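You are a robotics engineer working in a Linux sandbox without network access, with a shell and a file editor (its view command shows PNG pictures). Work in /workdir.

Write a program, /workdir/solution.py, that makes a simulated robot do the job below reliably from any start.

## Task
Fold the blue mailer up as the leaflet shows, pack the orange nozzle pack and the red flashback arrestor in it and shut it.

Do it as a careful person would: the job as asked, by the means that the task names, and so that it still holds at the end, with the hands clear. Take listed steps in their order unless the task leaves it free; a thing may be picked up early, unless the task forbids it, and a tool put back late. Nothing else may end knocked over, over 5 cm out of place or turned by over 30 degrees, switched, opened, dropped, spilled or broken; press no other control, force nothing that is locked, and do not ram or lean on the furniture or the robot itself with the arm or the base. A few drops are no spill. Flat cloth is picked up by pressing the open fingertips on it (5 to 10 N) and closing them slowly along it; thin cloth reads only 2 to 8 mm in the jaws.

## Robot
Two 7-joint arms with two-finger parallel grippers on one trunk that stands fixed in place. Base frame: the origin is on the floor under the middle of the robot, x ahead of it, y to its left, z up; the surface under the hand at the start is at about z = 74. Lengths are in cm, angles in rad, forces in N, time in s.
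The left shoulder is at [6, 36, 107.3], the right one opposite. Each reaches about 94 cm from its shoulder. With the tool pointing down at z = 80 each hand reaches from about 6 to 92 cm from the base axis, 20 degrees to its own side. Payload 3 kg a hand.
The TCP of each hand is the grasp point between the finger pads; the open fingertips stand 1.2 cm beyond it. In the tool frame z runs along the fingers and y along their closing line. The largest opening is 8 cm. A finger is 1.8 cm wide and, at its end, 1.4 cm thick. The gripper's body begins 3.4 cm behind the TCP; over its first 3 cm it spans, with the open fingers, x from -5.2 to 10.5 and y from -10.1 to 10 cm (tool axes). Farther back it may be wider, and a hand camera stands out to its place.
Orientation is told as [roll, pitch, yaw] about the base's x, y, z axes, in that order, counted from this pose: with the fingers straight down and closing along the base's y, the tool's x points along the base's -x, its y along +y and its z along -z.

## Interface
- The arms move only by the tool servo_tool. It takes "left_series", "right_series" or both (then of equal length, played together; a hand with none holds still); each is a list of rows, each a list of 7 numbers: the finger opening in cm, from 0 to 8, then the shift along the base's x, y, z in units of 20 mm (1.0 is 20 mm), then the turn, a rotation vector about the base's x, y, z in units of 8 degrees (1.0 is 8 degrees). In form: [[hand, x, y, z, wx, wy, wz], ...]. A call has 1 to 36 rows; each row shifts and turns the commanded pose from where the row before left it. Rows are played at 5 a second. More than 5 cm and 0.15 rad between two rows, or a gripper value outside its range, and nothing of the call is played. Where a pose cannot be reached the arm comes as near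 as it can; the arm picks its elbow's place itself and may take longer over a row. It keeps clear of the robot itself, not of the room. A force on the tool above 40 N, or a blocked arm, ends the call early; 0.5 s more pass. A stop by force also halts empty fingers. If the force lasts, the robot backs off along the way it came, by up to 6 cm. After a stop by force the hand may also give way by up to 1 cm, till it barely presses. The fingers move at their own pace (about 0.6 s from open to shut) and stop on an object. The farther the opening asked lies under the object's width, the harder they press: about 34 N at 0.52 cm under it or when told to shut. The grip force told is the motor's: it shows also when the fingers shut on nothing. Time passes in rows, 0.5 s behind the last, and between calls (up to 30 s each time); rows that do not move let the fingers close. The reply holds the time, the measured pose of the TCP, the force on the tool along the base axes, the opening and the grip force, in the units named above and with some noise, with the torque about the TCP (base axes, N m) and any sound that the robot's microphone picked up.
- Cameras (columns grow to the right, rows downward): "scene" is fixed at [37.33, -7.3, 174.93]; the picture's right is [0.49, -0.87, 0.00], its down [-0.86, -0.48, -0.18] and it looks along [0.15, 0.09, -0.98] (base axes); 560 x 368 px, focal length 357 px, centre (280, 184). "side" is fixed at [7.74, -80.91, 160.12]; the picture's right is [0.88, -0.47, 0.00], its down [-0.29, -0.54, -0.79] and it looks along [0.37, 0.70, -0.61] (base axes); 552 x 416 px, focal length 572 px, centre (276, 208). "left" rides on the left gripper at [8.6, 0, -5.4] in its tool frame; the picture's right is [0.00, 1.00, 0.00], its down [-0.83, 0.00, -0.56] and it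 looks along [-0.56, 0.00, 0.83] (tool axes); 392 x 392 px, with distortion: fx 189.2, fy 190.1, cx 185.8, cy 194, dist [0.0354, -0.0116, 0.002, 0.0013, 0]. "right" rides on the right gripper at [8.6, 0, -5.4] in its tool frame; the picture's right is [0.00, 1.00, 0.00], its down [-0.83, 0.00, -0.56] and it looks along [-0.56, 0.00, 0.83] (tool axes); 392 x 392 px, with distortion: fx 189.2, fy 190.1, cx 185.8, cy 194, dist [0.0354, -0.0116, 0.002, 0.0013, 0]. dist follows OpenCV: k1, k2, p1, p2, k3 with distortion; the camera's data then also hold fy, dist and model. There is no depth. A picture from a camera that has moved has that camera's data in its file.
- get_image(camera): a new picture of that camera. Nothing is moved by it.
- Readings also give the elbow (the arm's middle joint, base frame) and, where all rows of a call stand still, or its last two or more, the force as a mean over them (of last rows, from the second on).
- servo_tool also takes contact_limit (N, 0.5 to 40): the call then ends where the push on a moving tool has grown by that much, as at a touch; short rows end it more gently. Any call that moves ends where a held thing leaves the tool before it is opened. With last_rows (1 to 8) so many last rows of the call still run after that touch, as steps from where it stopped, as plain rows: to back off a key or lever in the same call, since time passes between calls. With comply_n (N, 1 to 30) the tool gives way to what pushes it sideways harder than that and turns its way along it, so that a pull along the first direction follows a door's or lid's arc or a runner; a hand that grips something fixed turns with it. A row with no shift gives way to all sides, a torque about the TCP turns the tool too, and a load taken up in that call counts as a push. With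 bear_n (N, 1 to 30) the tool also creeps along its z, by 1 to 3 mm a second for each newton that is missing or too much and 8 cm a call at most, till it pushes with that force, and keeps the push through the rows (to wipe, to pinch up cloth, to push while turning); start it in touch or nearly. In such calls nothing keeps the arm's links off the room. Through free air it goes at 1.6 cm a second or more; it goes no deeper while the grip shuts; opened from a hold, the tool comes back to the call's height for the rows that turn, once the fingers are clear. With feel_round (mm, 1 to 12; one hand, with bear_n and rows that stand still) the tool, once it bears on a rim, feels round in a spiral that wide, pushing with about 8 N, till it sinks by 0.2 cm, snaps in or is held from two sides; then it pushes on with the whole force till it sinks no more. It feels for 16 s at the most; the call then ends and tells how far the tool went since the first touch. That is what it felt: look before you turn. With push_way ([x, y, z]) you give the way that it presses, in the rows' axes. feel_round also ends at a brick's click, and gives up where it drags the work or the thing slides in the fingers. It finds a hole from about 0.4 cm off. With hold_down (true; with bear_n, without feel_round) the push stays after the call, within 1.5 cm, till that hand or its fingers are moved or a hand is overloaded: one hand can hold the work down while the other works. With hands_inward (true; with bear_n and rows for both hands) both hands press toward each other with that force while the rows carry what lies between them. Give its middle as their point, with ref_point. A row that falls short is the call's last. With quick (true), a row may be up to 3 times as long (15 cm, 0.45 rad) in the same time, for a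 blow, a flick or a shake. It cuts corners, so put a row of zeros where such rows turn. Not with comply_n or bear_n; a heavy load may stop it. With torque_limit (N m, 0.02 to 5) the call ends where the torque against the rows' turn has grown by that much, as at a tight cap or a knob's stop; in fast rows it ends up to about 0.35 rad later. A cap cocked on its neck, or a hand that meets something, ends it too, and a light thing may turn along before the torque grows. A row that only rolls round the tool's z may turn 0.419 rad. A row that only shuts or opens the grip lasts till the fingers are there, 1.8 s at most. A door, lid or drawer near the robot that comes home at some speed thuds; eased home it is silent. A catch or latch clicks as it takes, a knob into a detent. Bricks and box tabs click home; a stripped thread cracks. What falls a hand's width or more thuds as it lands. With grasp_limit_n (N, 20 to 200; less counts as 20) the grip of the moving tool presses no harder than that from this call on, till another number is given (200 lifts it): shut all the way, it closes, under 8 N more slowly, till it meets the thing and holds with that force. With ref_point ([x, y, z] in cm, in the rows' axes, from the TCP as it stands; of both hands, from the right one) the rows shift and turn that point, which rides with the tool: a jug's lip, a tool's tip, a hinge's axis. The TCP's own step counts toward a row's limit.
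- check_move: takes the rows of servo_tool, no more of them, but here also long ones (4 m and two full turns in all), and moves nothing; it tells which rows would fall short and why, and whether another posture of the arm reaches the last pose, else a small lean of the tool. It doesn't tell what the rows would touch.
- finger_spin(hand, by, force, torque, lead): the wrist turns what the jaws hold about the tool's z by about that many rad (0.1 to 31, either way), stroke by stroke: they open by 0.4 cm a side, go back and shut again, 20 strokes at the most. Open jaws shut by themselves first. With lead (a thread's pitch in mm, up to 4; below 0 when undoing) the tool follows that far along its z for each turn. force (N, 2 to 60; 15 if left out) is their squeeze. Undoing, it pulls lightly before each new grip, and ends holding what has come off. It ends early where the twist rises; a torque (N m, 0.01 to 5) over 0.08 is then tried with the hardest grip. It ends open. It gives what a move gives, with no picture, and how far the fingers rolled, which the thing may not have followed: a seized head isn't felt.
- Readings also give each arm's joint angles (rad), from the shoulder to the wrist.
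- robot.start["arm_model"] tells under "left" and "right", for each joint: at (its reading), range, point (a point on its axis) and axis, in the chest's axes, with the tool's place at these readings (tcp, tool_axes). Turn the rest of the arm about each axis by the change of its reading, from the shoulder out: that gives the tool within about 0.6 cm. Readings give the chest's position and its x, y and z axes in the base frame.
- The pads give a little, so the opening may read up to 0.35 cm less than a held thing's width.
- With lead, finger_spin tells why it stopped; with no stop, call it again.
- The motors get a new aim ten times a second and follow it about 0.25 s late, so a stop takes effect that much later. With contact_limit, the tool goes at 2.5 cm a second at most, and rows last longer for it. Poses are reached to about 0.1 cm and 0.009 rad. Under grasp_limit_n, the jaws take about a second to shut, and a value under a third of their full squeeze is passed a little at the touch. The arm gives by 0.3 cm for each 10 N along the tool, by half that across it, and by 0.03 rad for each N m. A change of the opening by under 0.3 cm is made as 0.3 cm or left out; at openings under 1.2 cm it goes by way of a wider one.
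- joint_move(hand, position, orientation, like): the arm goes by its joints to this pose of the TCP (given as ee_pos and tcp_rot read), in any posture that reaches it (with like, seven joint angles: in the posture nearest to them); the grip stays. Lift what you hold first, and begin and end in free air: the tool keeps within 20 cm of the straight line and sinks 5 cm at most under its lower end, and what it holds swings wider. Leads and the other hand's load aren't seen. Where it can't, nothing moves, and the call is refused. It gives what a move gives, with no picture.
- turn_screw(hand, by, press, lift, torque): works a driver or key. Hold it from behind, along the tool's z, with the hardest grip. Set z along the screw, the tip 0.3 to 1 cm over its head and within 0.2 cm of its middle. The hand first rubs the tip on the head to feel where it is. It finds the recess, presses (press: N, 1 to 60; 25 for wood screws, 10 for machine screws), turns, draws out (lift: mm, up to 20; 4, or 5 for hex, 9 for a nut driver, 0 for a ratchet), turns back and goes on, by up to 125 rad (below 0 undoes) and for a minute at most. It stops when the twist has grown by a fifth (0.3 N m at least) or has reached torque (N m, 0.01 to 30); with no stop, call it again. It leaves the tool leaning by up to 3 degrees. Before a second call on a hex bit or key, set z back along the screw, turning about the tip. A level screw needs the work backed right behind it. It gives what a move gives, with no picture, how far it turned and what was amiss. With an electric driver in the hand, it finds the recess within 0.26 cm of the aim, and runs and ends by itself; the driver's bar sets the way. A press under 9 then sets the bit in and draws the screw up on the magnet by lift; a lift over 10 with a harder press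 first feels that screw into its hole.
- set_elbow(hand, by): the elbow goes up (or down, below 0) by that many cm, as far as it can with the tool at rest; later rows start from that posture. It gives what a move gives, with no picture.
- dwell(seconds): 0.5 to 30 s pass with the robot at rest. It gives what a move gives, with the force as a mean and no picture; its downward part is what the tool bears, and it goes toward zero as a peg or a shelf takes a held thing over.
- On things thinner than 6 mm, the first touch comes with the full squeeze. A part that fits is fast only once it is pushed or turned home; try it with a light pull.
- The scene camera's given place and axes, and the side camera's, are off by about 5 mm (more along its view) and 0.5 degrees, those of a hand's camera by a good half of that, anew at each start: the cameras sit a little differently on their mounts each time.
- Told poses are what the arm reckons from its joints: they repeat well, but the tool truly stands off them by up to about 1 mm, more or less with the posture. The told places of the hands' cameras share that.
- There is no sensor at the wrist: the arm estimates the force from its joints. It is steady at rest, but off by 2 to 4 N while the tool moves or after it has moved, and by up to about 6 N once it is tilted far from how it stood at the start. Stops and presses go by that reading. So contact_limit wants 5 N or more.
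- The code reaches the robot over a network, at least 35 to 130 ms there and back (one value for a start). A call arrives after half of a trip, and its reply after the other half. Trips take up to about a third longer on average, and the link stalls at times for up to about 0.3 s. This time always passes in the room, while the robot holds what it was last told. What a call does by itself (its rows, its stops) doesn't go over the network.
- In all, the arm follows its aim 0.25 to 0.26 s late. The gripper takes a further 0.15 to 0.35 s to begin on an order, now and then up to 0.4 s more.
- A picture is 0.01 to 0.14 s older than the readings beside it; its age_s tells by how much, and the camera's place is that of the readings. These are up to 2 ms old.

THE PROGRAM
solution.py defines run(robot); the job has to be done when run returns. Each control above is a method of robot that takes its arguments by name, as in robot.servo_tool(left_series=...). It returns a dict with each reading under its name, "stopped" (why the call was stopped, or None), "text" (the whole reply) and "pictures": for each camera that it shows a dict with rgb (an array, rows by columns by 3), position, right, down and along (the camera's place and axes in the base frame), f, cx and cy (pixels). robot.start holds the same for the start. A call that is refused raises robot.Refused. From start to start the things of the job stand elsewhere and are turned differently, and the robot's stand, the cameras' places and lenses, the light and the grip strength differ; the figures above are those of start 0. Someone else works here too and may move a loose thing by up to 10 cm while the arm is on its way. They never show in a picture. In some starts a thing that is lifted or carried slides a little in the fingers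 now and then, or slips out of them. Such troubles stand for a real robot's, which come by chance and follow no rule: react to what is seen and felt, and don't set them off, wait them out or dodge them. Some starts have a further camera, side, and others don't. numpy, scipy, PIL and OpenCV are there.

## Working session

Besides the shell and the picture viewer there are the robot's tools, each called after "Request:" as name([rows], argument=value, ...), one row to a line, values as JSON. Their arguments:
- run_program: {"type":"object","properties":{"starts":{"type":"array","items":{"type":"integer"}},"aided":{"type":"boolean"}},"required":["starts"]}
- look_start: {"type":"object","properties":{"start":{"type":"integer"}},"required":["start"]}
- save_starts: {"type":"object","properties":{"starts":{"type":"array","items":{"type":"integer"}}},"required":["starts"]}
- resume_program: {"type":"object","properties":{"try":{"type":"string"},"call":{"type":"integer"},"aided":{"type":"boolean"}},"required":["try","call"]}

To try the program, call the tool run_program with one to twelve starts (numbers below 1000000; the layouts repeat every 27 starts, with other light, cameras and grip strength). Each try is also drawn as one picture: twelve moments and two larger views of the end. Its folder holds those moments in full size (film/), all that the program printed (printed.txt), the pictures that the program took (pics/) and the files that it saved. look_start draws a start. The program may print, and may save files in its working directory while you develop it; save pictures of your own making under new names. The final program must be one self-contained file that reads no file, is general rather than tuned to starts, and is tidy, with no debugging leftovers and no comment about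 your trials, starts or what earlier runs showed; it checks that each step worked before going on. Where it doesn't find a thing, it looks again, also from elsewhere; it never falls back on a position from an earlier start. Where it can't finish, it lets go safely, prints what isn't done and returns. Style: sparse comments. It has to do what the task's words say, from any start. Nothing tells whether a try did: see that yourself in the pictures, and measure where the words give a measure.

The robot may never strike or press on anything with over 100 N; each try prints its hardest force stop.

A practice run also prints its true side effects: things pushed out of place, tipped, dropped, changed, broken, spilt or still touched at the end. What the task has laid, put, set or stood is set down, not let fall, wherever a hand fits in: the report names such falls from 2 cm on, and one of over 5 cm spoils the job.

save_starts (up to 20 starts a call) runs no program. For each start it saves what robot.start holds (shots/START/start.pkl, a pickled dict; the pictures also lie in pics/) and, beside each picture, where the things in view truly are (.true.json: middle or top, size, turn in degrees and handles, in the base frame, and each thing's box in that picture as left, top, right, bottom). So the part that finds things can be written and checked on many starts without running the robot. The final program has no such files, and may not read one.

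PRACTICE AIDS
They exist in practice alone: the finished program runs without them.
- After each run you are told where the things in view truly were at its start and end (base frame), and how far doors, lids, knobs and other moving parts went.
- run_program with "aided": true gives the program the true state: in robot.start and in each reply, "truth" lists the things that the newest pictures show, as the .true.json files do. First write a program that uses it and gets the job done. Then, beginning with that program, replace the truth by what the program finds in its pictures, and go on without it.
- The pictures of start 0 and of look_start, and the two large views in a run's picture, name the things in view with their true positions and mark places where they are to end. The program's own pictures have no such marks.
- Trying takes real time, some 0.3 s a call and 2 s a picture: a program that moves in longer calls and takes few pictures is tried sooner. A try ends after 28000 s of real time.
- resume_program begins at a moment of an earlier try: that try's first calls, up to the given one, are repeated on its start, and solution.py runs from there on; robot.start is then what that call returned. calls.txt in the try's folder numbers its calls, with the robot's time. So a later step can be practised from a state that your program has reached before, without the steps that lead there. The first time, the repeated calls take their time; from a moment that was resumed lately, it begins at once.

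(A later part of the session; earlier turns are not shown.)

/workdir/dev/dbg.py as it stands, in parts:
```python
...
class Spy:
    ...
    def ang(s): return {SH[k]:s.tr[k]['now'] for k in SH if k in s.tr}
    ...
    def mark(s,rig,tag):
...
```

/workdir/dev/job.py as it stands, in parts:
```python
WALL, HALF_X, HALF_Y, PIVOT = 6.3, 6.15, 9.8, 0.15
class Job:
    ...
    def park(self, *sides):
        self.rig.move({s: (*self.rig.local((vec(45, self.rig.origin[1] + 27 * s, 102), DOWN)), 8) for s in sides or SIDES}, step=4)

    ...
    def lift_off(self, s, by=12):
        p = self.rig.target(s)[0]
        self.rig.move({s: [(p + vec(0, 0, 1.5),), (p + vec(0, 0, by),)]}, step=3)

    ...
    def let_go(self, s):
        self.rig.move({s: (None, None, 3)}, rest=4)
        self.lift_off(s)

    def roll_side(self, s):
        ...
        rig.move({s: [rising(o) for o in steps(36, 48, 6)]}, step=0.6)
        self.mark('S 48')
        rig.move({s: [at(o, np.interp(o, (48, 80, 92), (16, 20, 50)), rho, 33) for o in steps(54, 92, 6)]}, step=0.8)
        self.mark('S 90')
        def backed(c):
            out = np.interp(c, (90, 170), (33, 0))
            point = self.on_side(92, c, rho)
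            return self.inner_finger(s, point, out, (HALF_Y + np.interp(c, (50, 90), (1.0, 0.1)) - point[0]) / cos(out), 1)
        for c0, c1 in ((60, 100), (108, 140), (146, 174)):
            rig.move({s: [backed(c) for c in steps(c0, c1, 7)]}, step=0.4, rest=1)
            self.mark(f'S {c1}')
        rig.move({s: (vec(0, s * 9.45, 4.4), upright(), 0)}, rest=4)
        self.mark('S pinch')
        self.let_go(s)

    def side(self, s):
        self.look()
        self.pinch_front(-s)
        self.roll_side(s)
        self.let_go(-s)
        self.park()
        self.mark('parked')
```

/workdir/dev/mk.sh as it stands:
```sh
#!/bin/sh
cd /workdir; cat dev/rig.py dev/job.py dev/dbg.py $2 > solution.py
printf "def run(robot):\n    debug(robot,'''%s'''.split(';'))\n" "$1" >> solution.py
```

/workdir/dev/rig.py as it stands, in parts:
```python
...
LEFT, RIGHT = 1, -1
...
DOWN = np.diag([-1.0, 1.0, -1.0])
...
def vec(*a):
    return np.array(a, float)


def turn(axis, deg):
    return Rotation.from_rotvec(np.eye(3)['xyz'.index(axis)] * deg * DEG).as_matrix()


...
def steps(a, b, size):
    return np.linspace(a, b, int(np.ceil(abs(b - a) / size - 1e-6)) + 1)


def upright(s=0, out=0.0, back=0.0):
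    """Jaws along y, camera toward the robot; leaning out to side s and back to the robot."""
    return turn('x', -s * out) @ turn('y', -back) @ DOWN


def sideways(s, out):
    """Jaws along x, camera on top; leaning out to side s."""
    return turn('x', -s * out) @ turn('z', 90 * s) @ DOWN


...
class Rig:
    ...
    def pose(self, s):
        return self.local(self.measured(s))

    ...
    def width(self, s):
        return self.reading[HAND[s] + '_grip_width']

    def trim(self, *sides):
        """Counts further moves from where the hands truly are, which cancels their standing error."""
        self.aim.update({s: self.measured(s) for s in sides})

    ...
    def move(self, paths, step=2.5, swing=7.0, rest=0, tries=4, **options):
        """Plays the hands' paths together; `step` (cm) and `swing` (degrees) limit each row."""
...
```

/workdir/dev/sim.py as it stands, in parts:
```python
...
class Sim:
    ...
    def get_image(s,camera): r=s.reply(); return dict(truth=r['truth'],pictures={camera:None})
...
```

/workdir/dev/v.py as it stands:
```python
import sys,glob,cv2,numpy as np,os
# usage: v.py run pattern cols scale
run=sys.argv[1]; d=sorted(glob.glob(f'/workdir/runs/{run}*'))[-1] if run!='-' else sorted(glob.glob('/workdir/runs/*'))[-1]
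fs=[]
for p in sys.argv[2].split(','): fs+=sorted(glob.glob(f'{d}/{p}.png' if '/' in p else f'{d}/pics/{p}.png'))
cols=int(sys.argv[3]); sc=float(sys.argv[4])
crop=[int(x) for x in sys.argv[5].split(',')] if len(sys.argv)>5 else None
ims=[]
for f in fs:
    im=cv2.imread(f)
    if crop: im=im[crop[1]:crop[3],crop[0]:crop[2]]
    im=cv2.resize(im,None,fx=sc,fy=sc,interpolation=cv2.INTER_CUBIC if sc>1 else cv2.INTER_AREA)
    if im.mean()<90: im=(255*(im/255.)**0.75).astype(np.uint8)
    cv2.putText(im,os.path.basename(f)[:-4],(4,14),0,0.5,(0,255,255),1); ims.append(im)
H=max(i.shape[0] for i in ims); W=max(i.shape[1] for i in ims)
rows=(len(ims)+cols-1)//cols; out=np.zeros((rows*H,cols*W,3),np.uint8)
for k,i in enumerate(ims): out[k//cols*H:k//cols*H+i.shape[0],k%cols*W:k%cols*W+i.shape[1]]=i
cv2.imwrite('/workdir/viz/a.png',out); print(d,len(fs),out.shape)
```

Request:
resume_program(try="038_start0", call=77, aided=true)

```text
start 0: the program ran to its end; ended at 267 s after 21 calls; force stops 0; side effects: mailer front is still touched; picture: runs/039_start0/film.png
truly, at the start (base frame, cm): blue mailer middle [47.5, 8.0, 74.1], turned -90.0 degrees; orange nozzle pack middle [52.2, 41.3, 74.9], turned 89.0 degrees; blue mailer inside top [47.9, 8.0, 74.3], turned -90.0 degrees; red flashback arrestor middle [57.6, -24.7, 75.0], turned -64.0 degrees; blue mailer left inner wall middle [47.5, 27.9, 74.1], turned to 0.0 degrees (shut 90.0, open 0.0); blue mailer left wall top middle [47.5, 24.5, 74.1], turned to 0.0 degrees (shut 90.0, open 0.0); blue mailer right wall top middle [47.5, -8.5, 74.1], turned to 0.0 degrees (shut 90.0, open 0.0); blue mailer right outer wall middle [47.5, -5.0, 74.1], turned to 0.0 degrees (shut 90.0, open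 0.0); blue mailer right inner wall middle [47.5, -11.9, 74.1], turned to 0.0 degrees (shut 90.0, open 0.0); blue mailer left outer wall middle [47.5, 21.0, 74.1], turned to 0.0 degrees (shut 90.0, open 0.0); blue mailer left front ear middle [38.3, 20.3, 74.1], turned to -0.0 degrees (shut 90.0, open 0.0); blue mailer right back ear middle [56.7, -4.2, 74.1], turned to 0.0 degrees (shut 90.0, open 0.0); blue mailer right front ear middle [38.3, -4.2, 74.1], turned to -0.0 degrees (shut 90.0, open 0.0); blue mailer left back ear middle [56.7, 20.3, 74.1], turned to 0.0 degrees (shut 90.0, open 0.0); blue mailer back wall middle [56.8, 8.0, 74.1], turned to -0.0 degrees (shut 90.0, open 0.0); blue mailer front wall middle [38.2, 8.0, 74.1], turned to 0.0 degrees (shut 90.0, open 0.0)
truly, at the end (base frame, cm): blue mailer middle [48.7, 8.0, 74.2], turned -89.0 degrees; orange nozzle pack middle [52.2, 41.3, 74.9], turned 89.0 degrees; blue mailer inside top [49.1, 8.0, 74.3], turned -89.0 degrees; red flashback arrestor middle [57.6, -24.7, 75.0], turned -64.0 degrees; blue mailer right front ear middle [45.4, -1.4, 77.2], turned to 94.3 degrees (shut 90.0, open 0.0); blue mailer front wall middle [42.5, 7.9, 77.3], turned to 89.5 degrees (shut 90.0, open 0.0); blue mailer left inner wall middle [48.6, 18.9, 81.2], turned to 42.4 degrees (shut 90.0, open 0.0); blue mailer right back ear middle [52.4, -1.3, 77.4], turned to 93.9 degrees (shut 90.0, open 0.0); blue mailer right outer wall middle [48.8, -5.0, 74.2], turned to 0.7 degrees (shut 90.0, open 0.0); blue mailer left lid wing middle [59.0, 19.1, 85.2], turned to -0.6 degrees (shut 90.0, open 0.0); blue mailer left wall top middle [48.5, 21.7, 79.4], turned to 57.0 degrees (shut 90.0, open 0.0); blue mailer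 back wall middle [55.1, 8.0, 77.3], turned to 85.7 degrees (shut 90.0, open 0.0); blue mailer right wall top middle [48.9, -8.5, 74.2], turned to 0.5 degrees (shut 90.0, open 0.0); blue mailer left back ear middle [52.2, 17.5, 77.4], turned to 88.6 degrees (shut 90.0, open 0.0); blue mailer left front ear middle [45.2, 17.4, 77.2], turned to 89.2 degrees (shut 90.0, open 0.0); blue mailer left outer wall middle [48.6, 19.8, 76.6], turned to 50.7 degrees (shut 90.0, open 0.0)
truly, parts that move: blue mailer left inner wall turns from 90 (shut) to 0 (open) degrees: 0 at the start, 0 to 78.6 on the way, 42.4 at the end; blue mailer left wall top turns from 90 (shut) to 0 (open) degrees: 0 at the start, -0.4 to 97.8 on the way, 57 at the end; blue mailer right wall top turns from 90 (shut) to 0 (open) degrees: 0 at the start, -0.3 to 0.5 on the way, 0.5 at the end; blue mailer right outer wall turns from 90 (shut) to 0 (open) degrees: 0 at the start, 0 to 11 on the way, 0.7 at the end; blue mailer right inner wall turns from 90 (shut) to 0 (open) degrees: 0 at the start, 0 to 0.3 on the way, 0.3 at the end; blue mailer left outer wall turns from 90 (shut) to 0 (open) degrees: 0 at the start, 0 to 90.7 on the way, 50.7 at the end; blue mailer left front ear turns from 90 (shut) to 0 (open) degrees: -0 at the start, -0 to 97.5 on the way, 89.2 at the end; blue mailer right back ear turns from 90 (shut) to 0 (open) degrees: 0 at the start, 0 to 94.2 on the way, 93.9 at the end
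[0] 0 w2.94 F[0.5, -0.6, 5.2] g2 [-0.05  8.77  5.39]{'lO': 90.5, 'lT': 90.8, 'lI': 44.9} F=90 B=85 lFe=94 lBe=94 lO=90 lT=91 lI=45 rFe=94 rBe=94 @48.7,8.0,-0.1 y0
[2] S 147 w2.55 F[-1.2, -1.0, 5.9] g3 [-0.04  8.91  5.19]{'lO': 89.8, 'lT': 93.8, 'lI': 51.3} le-0.04,0.12,-0.01 lBe=92 lT=94 lI=51 @48.7,8.0,0.0 y0
  NOTE stopped in row 3 (left hand): the held thing left the tool; the commanded pose is now the measured one
[6] S 153 w2.24 F[-0.6, 0.8, -0.2] g1 [0.06 8.97 5.28]{'lO': 89.1, 'lT': 97.7, 'lI': 52.8} re0.00,-0.11,-0.01 B=86 lFe=90 lBe=90 lT=98 @48.7,7.9,0.0 y1
[8] S 159 w1.85 F[-1.1, -0.5, -0.9] g3 [0.07 9.14 5.34]{'lO': 89.0, 'lT': 97.8, 'lI': 60.3} lI=60
[10] S 165 w1.71 F[-1.0, -1.9, -0.2] g6 [0.03 9.19 5.43]{'lO': 89.1, 'lT': 97.8, 'lI': 63.3} lI=63 @48.7,8.0,0.0 y1
[12] S 171 w1.65 F[-1.5, -2.4, -2.0] g16 [0.04 9.22 5.59]{'lO': 89.1, 'lT': 95.9, 'lI': 65.8} lT=96 lI=66 @48.7,8.1,0.1 y1 t1
[14] S 177 w1.50 F[-2.5, -2.8, -0.9] g19 [0.04 9.3  5.7 ]{'lO': 89.0, 'lT': 88.9, 'lI': 75.7} lT=89 lI=76
[16] pinch w1.47 F[-2.6, -4.0, 0.9] g34 [0.04 9.33 5.68]{'lO': 89.0, 'lT': 86.9, 'lI': 78.5} lT=87 lI=78
[19] open lO=88 lT=85 lI=65 @48.7,8.0,0.0 y1
[20] off lO=51 lT=57 lI=42 @48.7,7.9,0.0 y1
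== done x1 calls 21
```

```bash
cd /workdir; python3 dev/v.py 039 '*right' 4 2.0 190,0,392,190
```

```text
/workdir/runs/039_start0 9 (1140, 1616, 3)
```

View /workdir/viz/a.png

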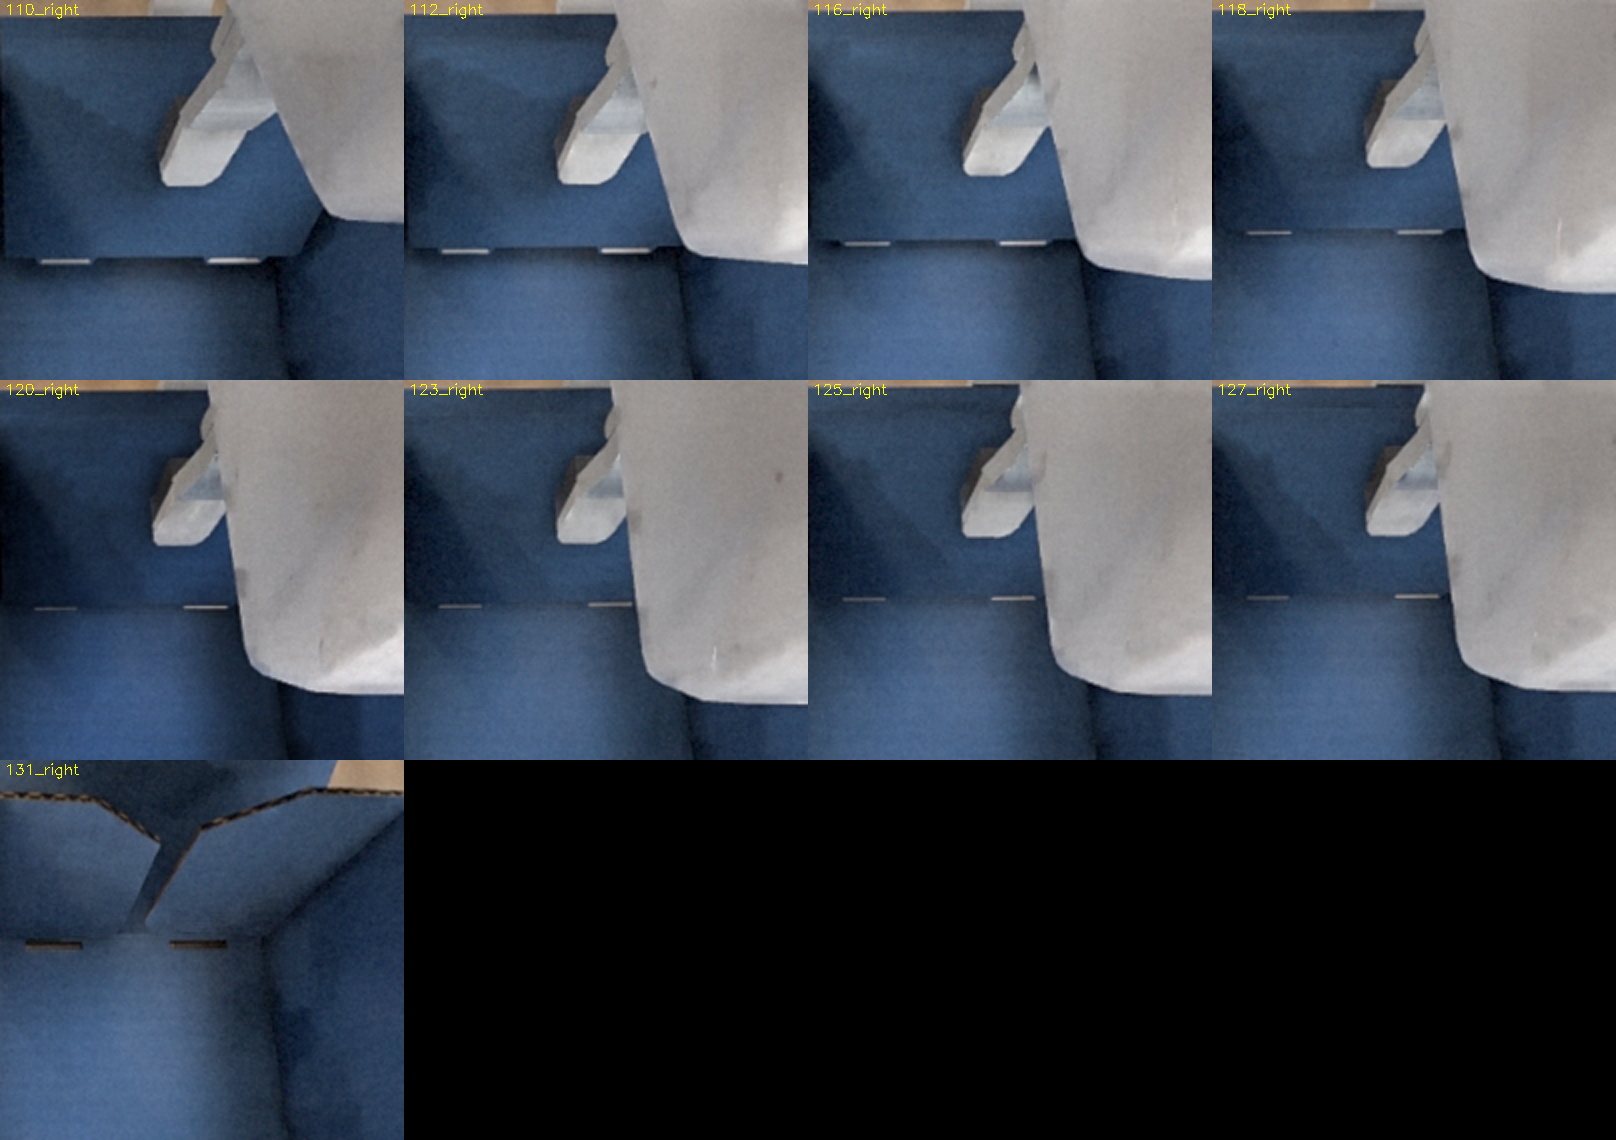

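```bash
cd /workdir; cat > dev/x1.py <<'E'
def x1(self,s=1):
    rig=self.rig; rig.opening[-s]=0
    def astride(g,out,z=2.9):
        R=upright(s,out); return vec(0,s*9.97,z)-R@vec(0,s*g/2,1.22),R,g
    def rep(t):
        self.mark(f'{t} w%.2f F'%rig.width(s)+str(rig.reading['left_wrist_force'])+' g%.0f '%rig.reading['left_grip_force']+str(rig.pose(s)[0])+str([v for k,v in rig.robot.ang().items() if k in('lO','lT','lI')]))
    rep('0')
    rig.move({s: astride(3.6,5)},step=0.3,rest=1); rep('down')
    rig.move({s: astride(2.8,0)},step=0.3,rest=1); rep('2.8')
    for g,out in ((2.3,0),(1.95,4),(1.6,8),(1.25,12)):
        rig.move({s: astride(g,out)}, step=0.3,swing=2, rest=2)
        rep(f'S {g}')
    rig.move({s: (None, None, 0)}, rest=4)
    rep('pinch'); rig.robot.get_image(camera='right')
    for out in (6,0):
        rig.move({s: astride(1,out)[:2]},swing=2,rest=2); rep('back')
    rig.move({s: (None, None, 3)}, rest=4); rep('open')
    self.lift_off(s); self.mark('off');rig.robot.get_image(camera='right')
Job.x1=x1
E
sh dev/mk.sh 'x1' dev/x1.py
```

```text
(no output)
```

Request:
resume_program(try="038_start0", call=77, aided=true)

```text
start 0: the program ran to its end; ended at 274 s after 17 calls; force stops 0; side effects: mailer front is still touched; picture: runs/040_start0/film.png
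truly, at the start (base frame, cm): blue mailer middle [47.5, 8.0, 74.1], turned -90.0 degrees; orange nozzle pack middle [52.2, 41.3, 74.9], turned 89.0 degrees; blue mailer inside top [47.9, 8.0, 74.3], turned -90.0 degrees; red flashback arrestor middle [57.6, -24.7, 75.0], turned -64.0 degrees; blue mailer left inner wall middle [47.5, 27.9, 74.1], turned to 0.0 degrees (shut 90.0, open 0.0); blue mailer left wall top middle [47.5, 24.5, 74.1], turned to 0.0 degrees (shut 90.0, open 0.0); blue mailer right wall top middle [47.5, -8.5, 74.1], turned to 0.0 degrees (shut 90.0, open 0.0); blue mailer right outer wall middle [47.5, -5.0, 74.1], turned to 0.0 degrees (shut 90.0, open 0.0); blue mailer right inner wall middle [47.5, -11.9, 74.1], turned to 0.0 degrees (shut 90.0, open 0.0); blue mailer left outer wall middle [47.5, 21.0, 74.1], turned to 0.0 degrees (shut 90.0, open 0.0); blue mailer left front ear middle [38.3, 20.3, 74.1], turned to -0.0 degrees (shut 90.0, open 0.0); blue mailer right back ear middle [56.7, -4.2, 74.1], turned to 0.0 degrees (shut 90.0, open 0.0); blue mailer right front ear middle [38.3, -4.2, 74.1], turned to -0.0 degrees (shut 90.0, open 0.0); blue mailer left back ear middle [56.7, 20.3, 74.1], turned to 0.0 degrees (shut 90.0, open 0.0); blue mailer back wall middle [56.8, 8.0, 74.1], turned to -0.0 degrees (shut 90.0, open 0.0); blue mailer front wall middle [38.2, 8.0, 74.1], turned to 0.0 degrees (shut 90.0, open 0.0)
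truly, at the end (base frame, cm): blue mailer middle [48.7, 8.0, 74.2], turned -90.0 degrees; orange nozzle pack middle [52.2, 41.3, 74.9], turned 89.0 degrees; blue mailer inside top [49.1, 8.0, 74.3], turned -90.0 degrees; red flashback arrestor middle [57.6, -24.7, 75.0], turned -64.0 degrees; blue mailer right front ear middle [45.3, -1.3, 77.2], turned to 94.3 degrees (shut 90.0, open 0.0); blue mailer front wall middle [42.5, 8.0, 77.3], turned to 89.3 degrees (shut 90.0, open 0.0); blue mailer left wall top middle [48.6, 17.5, 80.5], turned to 78.3 degrees (shut 90.0, open 0.0); blue mailer right back ear middle [52.4, -1.3, 77.4], turned to 93.9 degrees (shut 90.0, open 0.0); blue mailer right outer wall middle [48.8, -5.0, 74.2], turned to 0.6 degrees (shut 90.0, open 0.0); blue mailer left lid wing middle [59.0, 19.1, 85.2], turned to -0.6 degrees (shut 90.0, open 0.0); blue mailer left inner wall middle [48.6, 17.2, 77.5], turned to 100.9 degrees (shut 90.0, open 0.0); blue mailer left outer wall middle [48.6, 17.9, 77.3], turned to 89.7 degrees (shut 90.0, open 0.0); blue mailer left back ear middle [52.2, 17.6, 77.4], turned to 89.5 degrees (shut 90.0, open 0.0); blue mailer left front ear middle [45.2, 17.5, 77.2], turned to 89.6 degrees (shut 90.0, open 0.0); blue mailer back wall middle [55.1, 8.1, 77.3], turned to 85.9 degrees (shut 90.0, open 0.0); blue mailer right wall top middle [48.8, -8.5, 74.2], turned to 0.4 degrees (shut 90.0, open 0.0)
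truly, parts that move: blue mailer left inner wall turns from 90 (shut) to 0 (open) degrees: 0 at the start, 0 to 104.5 on the way, 100.9 at the end; blue mailer left wall top turns from 90 (shut) to 0 (open) degrees: 0 at the start, 0 to 99.1 on the way, 78.3 at the end; blue mailer right wall top turns from 90 (shut) to 0 (open) degrees: 0 at the start, 0 to 0.5 on the way, 0.4 at the end; blue mailer right outer wall turns from 90 (shut) to 0 (open) degrees: 0 at the start, 0 to 0.7 on the way, 0.6 at the end; blue mailer right inner wall turns from 90 (shut) to 0 (open) degrees: 0 at the start, 0 to 0 on the way, 0 at the end; blue mailer left outer wall turns from 90 (shut) to 0 (open) degrees: 0 at the start, 0 to 90.5 on the way, 89.7 at the end; blue mailer left front ear turns from 90 (shut) to 0 (open) degrees: -0 at the start, -0 to 94.1 on the way, 89.6 at the end; blue mailer right back ear turns from 90 (shut) to 0 (open) degrees: 0 at the start, 0 to 93.9 on the way, 93.9 at the end
[0] 0 w2.94 F[0.5, -0.6, 5.2] g2 [-0.05  8.77  5.39][90.5, 90.8, 44.9] F=90 B=85 Lid=-35 lFe=94 lO=90 lT=91 lI=45 rFe=94 rBe=94 @48.7,8.0,-0.1 y0
[1] down w3.33 F[-0.6, 0.9, 0.1] g2 [-0.03  8.39  4.15][89.8, 98.2, 46.4] le-0.03,0.11,-0.12 lFe=91 lT=98 @48.7,8.0,0.0 y1
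[2] 2.8 w2.69 F[0.0, 0.5, 3.3] g2 [-0.06  8.58  4.06][90.4, 99.1, 54.6] B=86 lI=55 @48.6,8.0,0.0 y1
[3] S 2.3 w2.34 F[-0.6, 0.2, 0.7] g2 [-0.07  8.83  4.02][89.6, 94.3, 65.2] lT=94 lI=65
  NOTE stopped in row 4 (left hand): the held thing left the tool; the commanded pose is now the measured one
[6] S 1.95 w1.89 F[-1.9, -0.9, -1.4] g9 [0.01 9.06 4.18][89.0, 89.1, 75.3] lFe=90 lT=89 lI=75 @48.7,8.0,0.0 y0
  NOTE stopped in row 4 (left hand): the held thing left the tool; the commanded pose is now the measured one
[9] S 1.6 w1.47 F[-2.2, -0.6, -1.9] g34 [0.05 9.34 4.27][89.1, 78.1, 91.6] lT=78 lI=92
[10] S 1.25 w1.47 F[0.3, -3.2, 0.2] g13 [-0.06  9.57  4.25][89.3, 73.2, 99.3] lT=73 lI=99 @48.7,8.1,0.0 y0
[11] pinch w1.44 F[-1.5, -3.3, 1.0] g34 [-0.04  9.57  4.26][89.3, 73.1, 99.8]  @48.7,8.1,0.0 y1
[13] back w1.26 F[-2.3, -2.6, 4.4] g34 [-0.01  9.52  4.3 ][89.4, 72.8, 100.4] le-0.01,-0.08,0.13  @48.7,8.1,-0.1 y0
[14] back w0.91 F[-4.2, 0.1, 5.2] g34 [0.01 9.52 4.29][89.9, 75.7, 104.5] le0.01,0.05,0.17 lT=76 lI=104 @48.7,8.0,0.0 y1
[15] open w3.01 F[-2.2, -0.8, -0.9] g0 [-0.01  9.53  4.31][89.7, 77.8, 101.4] lT=78 lI=101
[16] off 
== done x1 calls 17
```

```bash
cd /workdir; tail -3 runs/040_start0/calls.txt; python3 dev/v.py 040 '*right' 2 1.6;  cat > dev/x1.py <<'E'
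def x1(self,s=1):
    rig=self.rig; rig.opening[-s]=0
    def rep(t):
        self.mark(f'{t} w%.2f F'%rig.width(s)+str(rig.reading['left_wrist_force'])+' g%.0f '%rig.reading['left_grip_force']+str(rig.pose(s)[0])+str([v for k,v in rig.robot.ang().items() if k in('lO','lT','lI','B')])+str([(k,v) for k,v in rig.reading.items() if 'sound' in k]))
    rig.move({s:[(vec(0,9.3*s,12),upright(),0),(vec(0,9.3*s,8.4),)]},rest=1); rig.trim(s); rep('over')
    for z in (7.9,7.7,7.5,7.3,7.1):
        rig.move({s:(vec(0,9.3*s,z),)},step=0.2,rest=2); rep(str(z))
    print(list(rig.reading))
    self.lift_off(s); rep('off');rig.robot.get_image(camera='right')
    self.let_go(-s); rep('free'); self.park(); rep('parked');rig.robot.get_image(camera='right');rig.robot.get_image(camera='left')
Job.x1=x1
E
sh dev/mk.sh 'x1' dev/x1.py
```

```text
92 272.2 s servo_tool
93 273.8 s servo_tool
94 273.9 s get_image
/workdir/runs/040_start0 2 (627, 1254, 3)
```

Request:
resume_program(try="040_start0", call=93, aided=true)

```text
start 0: the program ran to its end; ended at 291 s after 13 calls; force stops 0; side effects: none; picture: runs/041_start0/film.png
truly, at the start (base frame, cm): blue mailer middle [47.5, 8.0, 74.1], turned -90.0 degrees; orange nozzle pack middle [52.2, 41.3, 74.9], turned 89.0 degrees; blue mailer inside top [47.9, 8.0, 74.3], turned -90.0 degrees; red flashback arrestor middle [57.6, -24.7, 75.0], turned -64.0 degrees; blue mailer left inner wall middle [47.5, 27.9, 74.1], turned to 0.0 degrees (shut 90.0, open 0.0); blue mailer left wall top middle [47.5, 24.5, 74.1], turned to 0.0 degrees (shut 90.0, open 0.0); blue mailer right wall top middle [47.5, -8.5, 74.1], turned to 0.0 degrees (shut 90.0, open 0.0); blue mailer right outer wall middle [47.5,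 -5.0, 74.1], turned to 0.0 degrees (shut 90.0, open 0.0); blue mailer right inner wall middle [47.5, -11.9, 74.1], turned to 0.0 degrees (shut 90.0, open 0.0); blue mailer left outer wall middle [47.5, 21.0, 74.1], turned to 0.0 degrees (shut 90.0, open 0.0); blue mailer left front ear middle [38.3, 20.3, 74.1], turned to -0.0 degrees (shut 90.0, open 0.0); blue mailer right back ear middle [56.7, -4.2, 74.1], turned to 0.0 degrees (shut 90.0, open 0.0); blue mailer right front ear middle [38.3, -4.2, 74.1], turned to -0.0 degrees (shut 90.0, open 0.0); blue mailer left back ear middle [56.7, 20.3, 74.1], turned to 0.0 degrees (shut 90.0, open 0.0); blue mailer back wall middle [56.8, 8.0, 74.1], turned to -0.0 degrees (shut 90.0, open 0.0); blue mailer front wall middle [38.2, 8.0, 74.1], turned to 0.0 degrees (shut 90.0, open 0.0)
truly, at the end (base frame, cm): blue mailer middle [48.7, 8.0, 74.1], turned -89.0 degrees; orange nozzle pack middle [52.2, 41.3, 74.9], turned 89.0 degrees; blue mailer inside top [49.1, 8.0, 74.3], turned -89.0 degrees; red flashback arrestor middle [57.6, -24.7, 75.0], turned -64.0 degrees; blue mailer left lid wing middle [58.6, 19.1, 85.3], turned to -0.6 degrees (shut 90.0, open 0.0); blue mailer right lid wing middle [58.7, -2.9, 85.4], turned to -0.0 degrees (shut 90.0, open 0.0); blue mailer left wall top middle [48.6, 17.5, 80.5], turned to 89.0 degrees (shut 90.0, open 0.0); blue mailer right inner wall middle [48.8, -11.9, 74.3], turned to 0.3 degrees (shut 90.0, open 0.0); blue mailer right wall top middle [48.8, -8.5, 74.2], turned to 0.4 degrees (shut 90.0, open 0.0); blue mailer left outer wall middle [48.6, 17.9, 77.3], turned to 89.6 degrees (shut 90.0, open 0.0); blue mailer right front ear middle [45.3, -1.3, 77.2],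 turned to 94.2 degrees (shut 90.0, open 0.0); blue mailer left inner wall middle [48.6, 17.2, 77.4], turned to 90.3 degrees (shut 90.0, open 0.0); blue mailer left back ear middle [52.1, 17.6, 77.3], turned to 89.5 degrees (shut 90.0, open 0.0); blue mailer right back ear middle [52.3, -1.3, 77.3], turned to 93.8 degrees (shut 90.0, open 0.0); blue mailer right outer wall middle [48.8, -5.0, 74.2], turned to 0.5 degrees (shut 90.0, open 0.0); blue mailer tuck flap middle [63.8, 8.1, 92.3], turned to -0.0 degrees (shut 90.0, open 0.0)
truly, parts that move: blue mailer left inner wall turns from 90 (shut) to 0 (open) degrees: 0 at the start, 0 to 104.5 on the way, 90.3 at the end; blue mailer left wall top turns from 90 (shut) to 0 (open) degrees: 0 at the start, 0 to 99.1 on the way, 89 at the end; blue mailer right wall top turns from 90 (shut) to 0 (open) degrees: 0 at the start, 0 to 0.5 on the way, 0.4 at the end; blue mailer right outer wall turns from 90 (shut) to 0 (open) degrees: 0 at the start, 0 to 0.7 on the way, 0.5 at the end; blue mailer right inner wall turns from 90 (shut) to 0 (open) degrees: 0 at the start, 0 to 0.3 on the way, 0.3 at the end; blue mailer left outer wall turns from 90 (shut) to 0 (open) degrees: 0 at the start, 0 to 90.5 on the way, 89.6 at the end; blue mailer left front ear turns from 90 (shut) to 0 (open) degrees: -0 at the start, -0 to 94.1 on the way, 89.5 at the end; blue mailer right back ear turns from 90 (shut) to 0 (open) degrees: 0 at the start, 0 to 93.9 on the way, 93.8 at the end
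[1] over w0.00 F[-0.6, -1.0, 0.4] g25 [0.06 9.29 8.42][85.8, 89.6, 78.6, 100.7][] F=89 B=86 Lid=-34 lFe=90 lO=90 lT=79 lI=101 rFe=94 rBe=94 @48.7,8.0,0.0 y1
  NOTE heard: click, click
[2] 7.9 w0.00 F[-0.7, 1.2, 1.2] g26 [-0.04  9.23  7.93][87.5, 89.6, 80.5, 98.7][] B=88 lT=80 lI=99 @48.7,8.0,0.0 y0
[3] 7.7 w0.00 F[-2.0, 1.7, 5.0] g26 [-0.05  9.22  7.89][87.9, 89.7, 80.5, 98.7][] le-0.05,-0.08,0.19 
[4] 7.5 w0.00 F[-5.2, -0.3, 11.4] g26 [-0.04  9.24  7.9 ][88.0, 89.6, 81.1, 98.2][] le-0.04,-0.06,0.40 
[5] 7.3 w0.00 F[-5.5, 0.7, 14.6] g25 [-0.04  9.16  7.86][88.0, 90.2, 85.1, 94.2][] le-0.04,-0.14,0.56 lT=85 lI=94
[6] 7.1 w0.00 F[-6.8, 0.3, 18.8] g25 [-0.04  9.14  7.82][88.0, 90.3, 89.0, 90.4][] le-0.04,-0.16,0.72 lT=89 lI=90
['stopped', 'text', 'clock', 'left_ee_pos', 'left_tcp_rot', 'left_wrist_force', 'left_mean force', 'left_ft_torque', 'left_grip_width', 'left_grip_force', 'left_joint angles', 'left_elbow', 'right_ee_pos', 'right_tcp_rot', 'right_wrist_force', 'right_mean force', 'right_ft_torque', 'right_grip_width', 'right_grip_force', 'right_joint angles', 'right_elbow', "left joints allow a turn about the tool's z of", 'chest position', 'chest axes', 'truth', 'pictures']
[7] off w0.00 F[-0.9, -1.6, -0.4] g25 [ 0.01  9.35 19.09][88.0, 89.6, 89.0, 90.3][]  @48.7,8.0,0.0 y1
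[10] free w0.00 F[-2.0, -0.6, 0.0] g25 [ 0.02  9.35 19.06][88.0, 89.6, 89.0, 90.3][] lBe=90 @48.7,8.0,-0.1 y1
[11] parked w7.94 F[-0.9, -1.2, 0.9] g0 [-3.21 26.99 28.08][88.0, 89.6, 89.0, 90.3][] 
== done x1 calls 13
```

```bash
cd /workdir; python3 - <<'E'
s=open('dev/job.py').read()
old=s[s.index("        for c0, c1 in ((60, 100)"):s.index("    def side(self")]
new='''        rig.move({s: [backed(c) for c in steps(60, 137, 7)]}, step=0.4)
        self.mark('S 137')
        def astride(opening, out):
            R = upright(s, out)
            return vec(0, s * (HALF_Y + 0.17), 2.9) - R @ vec(0, s * opening / 2, 1.22), R, opening
        rig.move({s: [astride(3.6, 5), astride(2.8, 0), astride(2.3, 0)]}, step=0.3, rest=1)
        self.mark('S 160')
        # The tabs drag on the floor; rocking the pinch lifts them along to their slots.
        rig.move({s: [astride(1.95, 4), astride(1.6, 8), astride(1.25, 12)]}, step=0.3, swing=2, rest=2)
        self.mark('S rock')
        rig.move({s: (None, None, 0)}, rest=3)
        for _ in range(3):
            rig.move({s: astride(1, 0)[:2]}, swing=2, rest=2)
            self.mark('S pinch %.2f' % rig.width(s))
            if rig.width(s) < 1.1:
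                break
            rig.move({s: astride(1.25, 12)[:2]}, swing=2, rest=2)
        rig.move({s: (None, None, 3)}, rest=4)
        rig.move({s: [(vec(0, s * 9.4, 9),), (vec(0, s * 9.4, 9), None, 0)]}, rest=3)
        rig.trim(s)
        rig.move({s: [(vec(0, s * 9.3, 8.2),), (vec(0, s * 9.3, 7.05),)]}, step=0.2, rest=2)
        self.mark('S pressed')
        self.lift_off(s)

'''
s=s.replace(old,new);open('dev/job.py','w').write(s)
E
sh dev/mk.sh 'side(-1)'; tail -4 runs/041_start0/calls.txt
```

```text
103 287.1 s servo_tool
104 290.5 s servo_tool
105 290.6 s get_image
106 290.7 s get_image
```

Request:
resume_program(try="041_start0", call=104, aided=true)

```text
start 0: the program ran to its end; ended at 345 s after 21 calls; force stops 0; side effects: none; picture: runs/042_start0/film.png
truly, at the start (base frame, cm): blue mailer middle [47.5, 8.0, 74.1], turned -90.0 degrees; orange nozzle pack middle [52.2, 41.3, 74.9], turned 89.0 degrees; blue mailer inside top [47.9, 8.0, 74.3], turned -90.0 degrees; red flashback arrestor middle [57.6, -24.7, 75.0], turned -64.0 degrees; blue mailer left inner wall middle [47.5, 27.9, 74.1], turned to 0.0 degrees (shut 90.0, open 0.0); blue mailer left wall top middle [47.5, 24.5, 74.1], turned to 0.0 degrees (shut 90.0, open 0.0); blue mailer right wall top middle [47.5, -8.5, 74.1], turned to 0.0 degrees (shut 90.0, open 0.0); blue mailer right outer wall middle [47.5, -5.0, 74.1], turned to 0.0 degrees (shut 90.0, open 0.0); blue mailer right inner wall middle [47.5, -11.9, 74.1], turned to 0.0 degrees (shut 90.0, open 0.0); blue mailer left outer wall middle [47.5, 21.0, 74.1], turned to 0.0 degrees (shut 90.0, open 0.0); blue mailer left front ear middle [38.3, 20.3, 74.1], turned to -0.0 degrees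 (shut 90.0, open 0.0); blue mailer right back ear middle [56.7, -4.2, 74.1], turned to 0.0 degrees (shut 90.0, open 0.0); blue mailer right front ear middle [38.3, -4.2, 74.1], turned to -0.0 degrees (shut 90.0, open 0.0); blue mailer left back ear middle [56.7, 20.3, 74.1], turned to 0.0 degrees (shut 90.0, open 0.0); blue mailer back wall middle [56.8, 8.0, 74.1], turned to -0.0 degrees (shut 90.0, open 0.0); blue mailer front wall middle [38.2, 8.0, 74.1], turned to 0.0 degrees (shut 90.0, open 0.0)
truly, at the end (base frame, cm): blue mailer middle [48.6, 8.1, 74.1], turned -89.0 degrees; orange nozzle pack middle [52.2, 41.3, 74.9], turned 89.0 degrees; blue mailer inside top [49.0, 8.1, 74.3], turned -89.0 degrees; red flashback arrestor middle [57.6, -24.7, 75.0], turned -64.0 degrees; blue mailer left lid wing middle [58.1, 19.3, 85.4], turned to -0.5 degrees (shut 90.0, open 0.0); blue mailer right lid wing middle [58.5, -2.8, 85.5], turned to -0.0 degrees (shut 90.0, open 0.0); blue mailer left wall top middle [48.4, 17.6, 80.5], turned to 88.9 degrees (shut 90.0, open 0.0); blue mailer right wall top middle [48.7, -1.4, 80.5], turned to 89.3 degrees (shut 90.0, open 0.0); blue mailer left outer wall middle [48.4, 17.9, 77.3], turned to 89.6 degrees (shut 90.0, open 0.0); blue mailer left front ear middle [45.0, 17.5, 77.2], turned to 89.5 degrees (shut 90.0, open 0.0); blue mailer right outer wall middle [48.7, -1.8, 77.3], turned to 89.6 degrees (shut 90.0, open 0.0); blue mailer right front ear middle [45.3, -1.5, 77.2], turned to 89.7 degrees (shut 90.0, open 0.0); blue mailer left inner wall middle [48.4, 17.2, 77.4], turned to 90.5 degrees (shut 90.0, open 0.0); blue mailer right inner wall middle [48.7, -1.1, 77.4], turned to 90.1 degrees (shut 90.0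, open 0.0); blue mailer right back ear middle [52.2, -1.4, 77.2], turned to 89.7 degrees (shut 90.0, open 0.0); blue mailer tuck flap middle [63.3, 8.3, 92.6], turned to 0.0 degrees (shut 90.0, open 0.0)
truly, parts that move: blue mailer left inner wall turns from 90 (shut) to 0 (open) degrees: 0 at the start, 0 to 100.9 on the way, 90.5 at the end; blue mailer left wall top turns from 90 (shut) to 0 (open) degrees: 0 at the start, 0 to 89 on the way, 88.9 at the end; blue mailer right wall top turns from 90 (shut) to 0 (open) degrees: 0 at the start, 0 to 98.8 on the way, 89.3 at the end; blue mailer right outer wall turns from 90 (shut) to 0 (open) degrees: 0 at the start, 0 to 90.5 on the way, 89.6 at the end; blue mailer right inner wall turns from 90 (shut) to 0 (open) degrees: 0 at the start, 0 to 104.6 on the way, 90.1 at the end; blue mailer left outer wall turns from 90 (shut) to 0 (open) degrees: 0 at the start, 0 to 90.3 on the way, 89.6 at the end; blue mailer left front ear turns from 90 (shut) to 0 (open) degrees: -0 at the start, -0 to 90 on the way, 89.5 at the end; blue mailer right back ear turns from 90 (shut) to 0 (open) degrees: 0 at the start, 0 to 93.9 on the way, 89.7 at the end
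[3] pinched 0.28 F=90 B=88 Lid=-34 lFe=90 lO=90 lT=89 lI=90 rFe=94 rBe=94 @48.6,8.0,0.0 y1
[5] S tipped  @48.5,8.3,1.9 y1 t12
[6] S under  @48.6,8.4,1.9 y1 t12
[7] S level le0.02,0.13,-0.02 rO=27 rT=11 rI=10 @48.5,8.2,0.0 y1
[8] S 48 rO=46
[9] S 90 le0.05,0.22,-0.03 rO=90 rT=33 rI=12 @48.6,8.3,0.0 y1
[10] S 137 le0.03,0.11,-0.03 re0.00,0.08,0.14 rT=99 rI=33 @48.6,8.2,-0.1 y1
[11] S 160 rFe=91 rBe=90 rI=60 @48.6,8.0,0.0 y1
[12] S rock re-0.08,0.13,0.13 rFe=90 rT=77 rI=94 @48.5,8.0,-0.1 y1
[14] S pinch 0.91 re-0.00,0.02,0.33 rI=105 @48.6,8.0,-0.1 y1
  NOTE heard: click, click
[17] S pressed re-0.02,0.13,0.77 rT=89 rI=90 @48.6,8.1,-0.1 y1
[21] parked F=90? B=89? Lid=-34? lFe=90 lO=90 lT=89 lI=90 rFe=90 rBe=90 rO=90 rT=89 rI=90
== done side(-1) calls 21
```

```bash
cd /workdir; cat > dev/x1.py <<'E'
def x1(self):
    rig=self.rig
    R=turn('y',-20)@turn('z',0)@DOWN
    for s,p,R in ((RIGHT,vec(26,-3,30),turn('y',-25)@DOWN),(RIGHT,vec(8,-22,22),sideways(RIGHT,20))):
        rig.move({s:(p,R,8)},step=4,rest=1); rig.robot.get_image(camera='right')
    self.park()
    for c in ('right','left','scene','side'): rig.robot.get_image(camera=c)
Job.x1=x1
E
sh dev/mk.sh 'x1' dev/x1.py; tail -1 runs/042_start0/calls.txt; ls viz
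```

```text
125 344.5 s servo_tool
a.png
all0.png
all1.png
all2.png
b.png
back_wall.state
ears.state
front_wall.state
mock.pkl
s0_left.png
s0_right.png
s0_scene.png
s0_side.png
side.state
x1.state
```

Request:
resume_program(try="042_start0", call=125, aided=true)

```text
start 0: the program ran to its end; ended at 356 s after 9 calls; force stops 0; side effects: none; picture: runs/043_start0/film.png
truly, at the start (base frame, cm): blue mailer middle [47.5, 8.0, 74.1], turned -90.0 degrees; orange nozzle pack middle [52.2, 41.3, 74.9], turned 89.0 degrees; blue mailer inside top [47.9, 8.0, 74.3], turned -90.0 degrees; red flashback arrestor middle [57.6, -24.7, 75.0], turned -64.0 degrees; blue mailer left inner wall middle [47.5, 27.9, 74.1], turned to 0.0 degrees (shut 90.0, open 0.0); blue mailer left wall top middle [47.5, 24.5, 74.1], turned to 0.0 degrees (shut 90.0, open 0.0); blue mailer right wall top middle [47.5, -8.5, 74.1], turned to 0.0 degrees (shut 90.0, open 0.0); blue mailer right outer wall middle [47.5, -5.0, 74.1], turned to 0.0 degrees (shut 90.0, open 0.0); blue mailer right inner wall middle [47.5, -11.9, 74.1], turned to 0.0 degrees (shut 90.0, open 0.0); blue mailer left outer wall middle [47.5, 21.0, 74.1], turned to 0.0 degrees (shut 90.0, open 0.0); blue mailer left front ear middle [38.3, 20.3, 74.1], turned to -0.0 degrees (shut 90.0, open 0.0); blue mailer right back ear middle [56.7, -4.2, 74.1], turned to 0.0 degrees (shut 90.0, open 0.0); blue mailer right front ear middle [38.3, -4.2, 74.1], turned to -0.0 degrees (shut 90.0, open 0.0); blue mailer left back ear middle [56.7, 20.3, 74.1], turned to 0.0 degrees (shut 90.0, open 0.0); blue mailer back wall middle [56.8, 8.0, 74.1], turned to -0.0 degrees (shut 90.0, open 0.0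); blue mailer front wall middle [38.2, 8.0, 74.1], turned to 0.0 degrees (shut 90.0, open 0.0)
truly, at the end (base frame, cm): blue mailer middle [48.6, 8.1, 74.1], turned -89.0 degrees; orange nozzle pack middle [52.2, 41.3, 74.9], turned 89.0 degrees; blue mailer inside top [49.0, 8.1, 74.3], turned -89.0 degrees; red flashback arrestor middle [57.6, -24.7, 75.0], turned -64.0 degrees; blue mailer left lid wing middle [58.1, 19.3, 85.4], turned to -0.5 degrees (shut 90.0, open 0.0); blue mailer right lid wing middle [58.5, -2.8, 85.5], turned to -0.0 degrees (shut 90.0, open 0.0); blue mailer left wall top middle [48.4, 17.6, 80.5], turned to 88.9 degrees (shut 90.0, open 0.0); blue mailer right wall top middle [48.7, -1.4, 80.5], turned to 89.3 degrees (shut 90.0, open 0.0); blue mailer left outer wall middle [48.4, 17.9, 77.3], turned to 89.6 degrees (shut 90.0, open 0.0); blue mailer right outer wall middle [48.7, -1.8, 77.3], turned to 89.6 degrees (shut 90.0, open 0.0); blue mailer left inner wall middle [48.4, 17.2, 77.4], turned to 90.5 degrees (shut 90.0, open 0.0); blue mailer right inner wall middle [48.7, -1.1, 77.4], turned to 90.1 degrees (shut 90.0, open 0.0); blue mailer right back ear middle [52.2, -1.4, 77.2], turned to 89.7 degrees (shut 90.0, open 0.0); blue mailer tuck flap middle [63.3, 8.3, 92.6], turned to 0.0 degrees (shut 90.0, open 0.0); blue mailer lid middle [58.2, 8.2, 85.4], turned to -33.9 degrees (shut 90.0, open 0.0); blue mailer front wall middle [42.4, 8.0, 77.3], turned to 90.0 degrees (shut 90.0, open 0.0)
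truly, parts that move: blue mailer left inner wall turns from 90 (shut) to 0 (open) degrees: 0 at the start, 0 to 90.5 on the way, 90.5 at the end; blue mailer left wall top turns from 90 (shut) to 0 (open) degrees: 0 at the start, 0 to 89 on the way, 88.9 at the end; blue mailer right wall top turns from 90 (shut) to 0 (open) degrees: 0 at the start, 0 to 98.8 on the way, 89.3 at the end; blue mailer right outer wall turns from 90 (shut) to 0 (open) degrees: 0 at the start, 0 to 90.5 on the way, 89.6 at the end; blue mailer right inner wall turns from 90 (shut) to 0 (open) degrees: 0 at the start, 0 to 104.6 on the way, 90.1 at the end; blue mailer left outer wall turns from 90 (shut) to 0 (open) degrees: 0 at the start, 0 to 89.6 on the way, 89.6 at the end; blue mailer left front ear turns from 90 (shut) to 0 (open) degrees: -0 at the start, -0 to 89.5 on the way, 89.5 at the end; blue mailer right back ear turns from 90 (shut) to 0 (open) degrees: 0 at the start, 0 to 93.8 on the way, 89.7 at the end
== done x1 calls 9
```

```bash
cd /workdir; python3 dev/v.py 043 '*' 3 1.15; cp viz/a.png viz/b.png; f=$(ls runs/043*/pics/*right.png | head -1); python3 -c "
import cv2;im=cv2.imread('$f');cv2.imwrite('viz/c.png',cv2.resize(im[:260],None,fx=3.2,fy=3.2,interpolation=cv2.INTER_CUBIC))"
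```

```text
/workdir/runs/043_start0 6 (956, 1932, 3)
```

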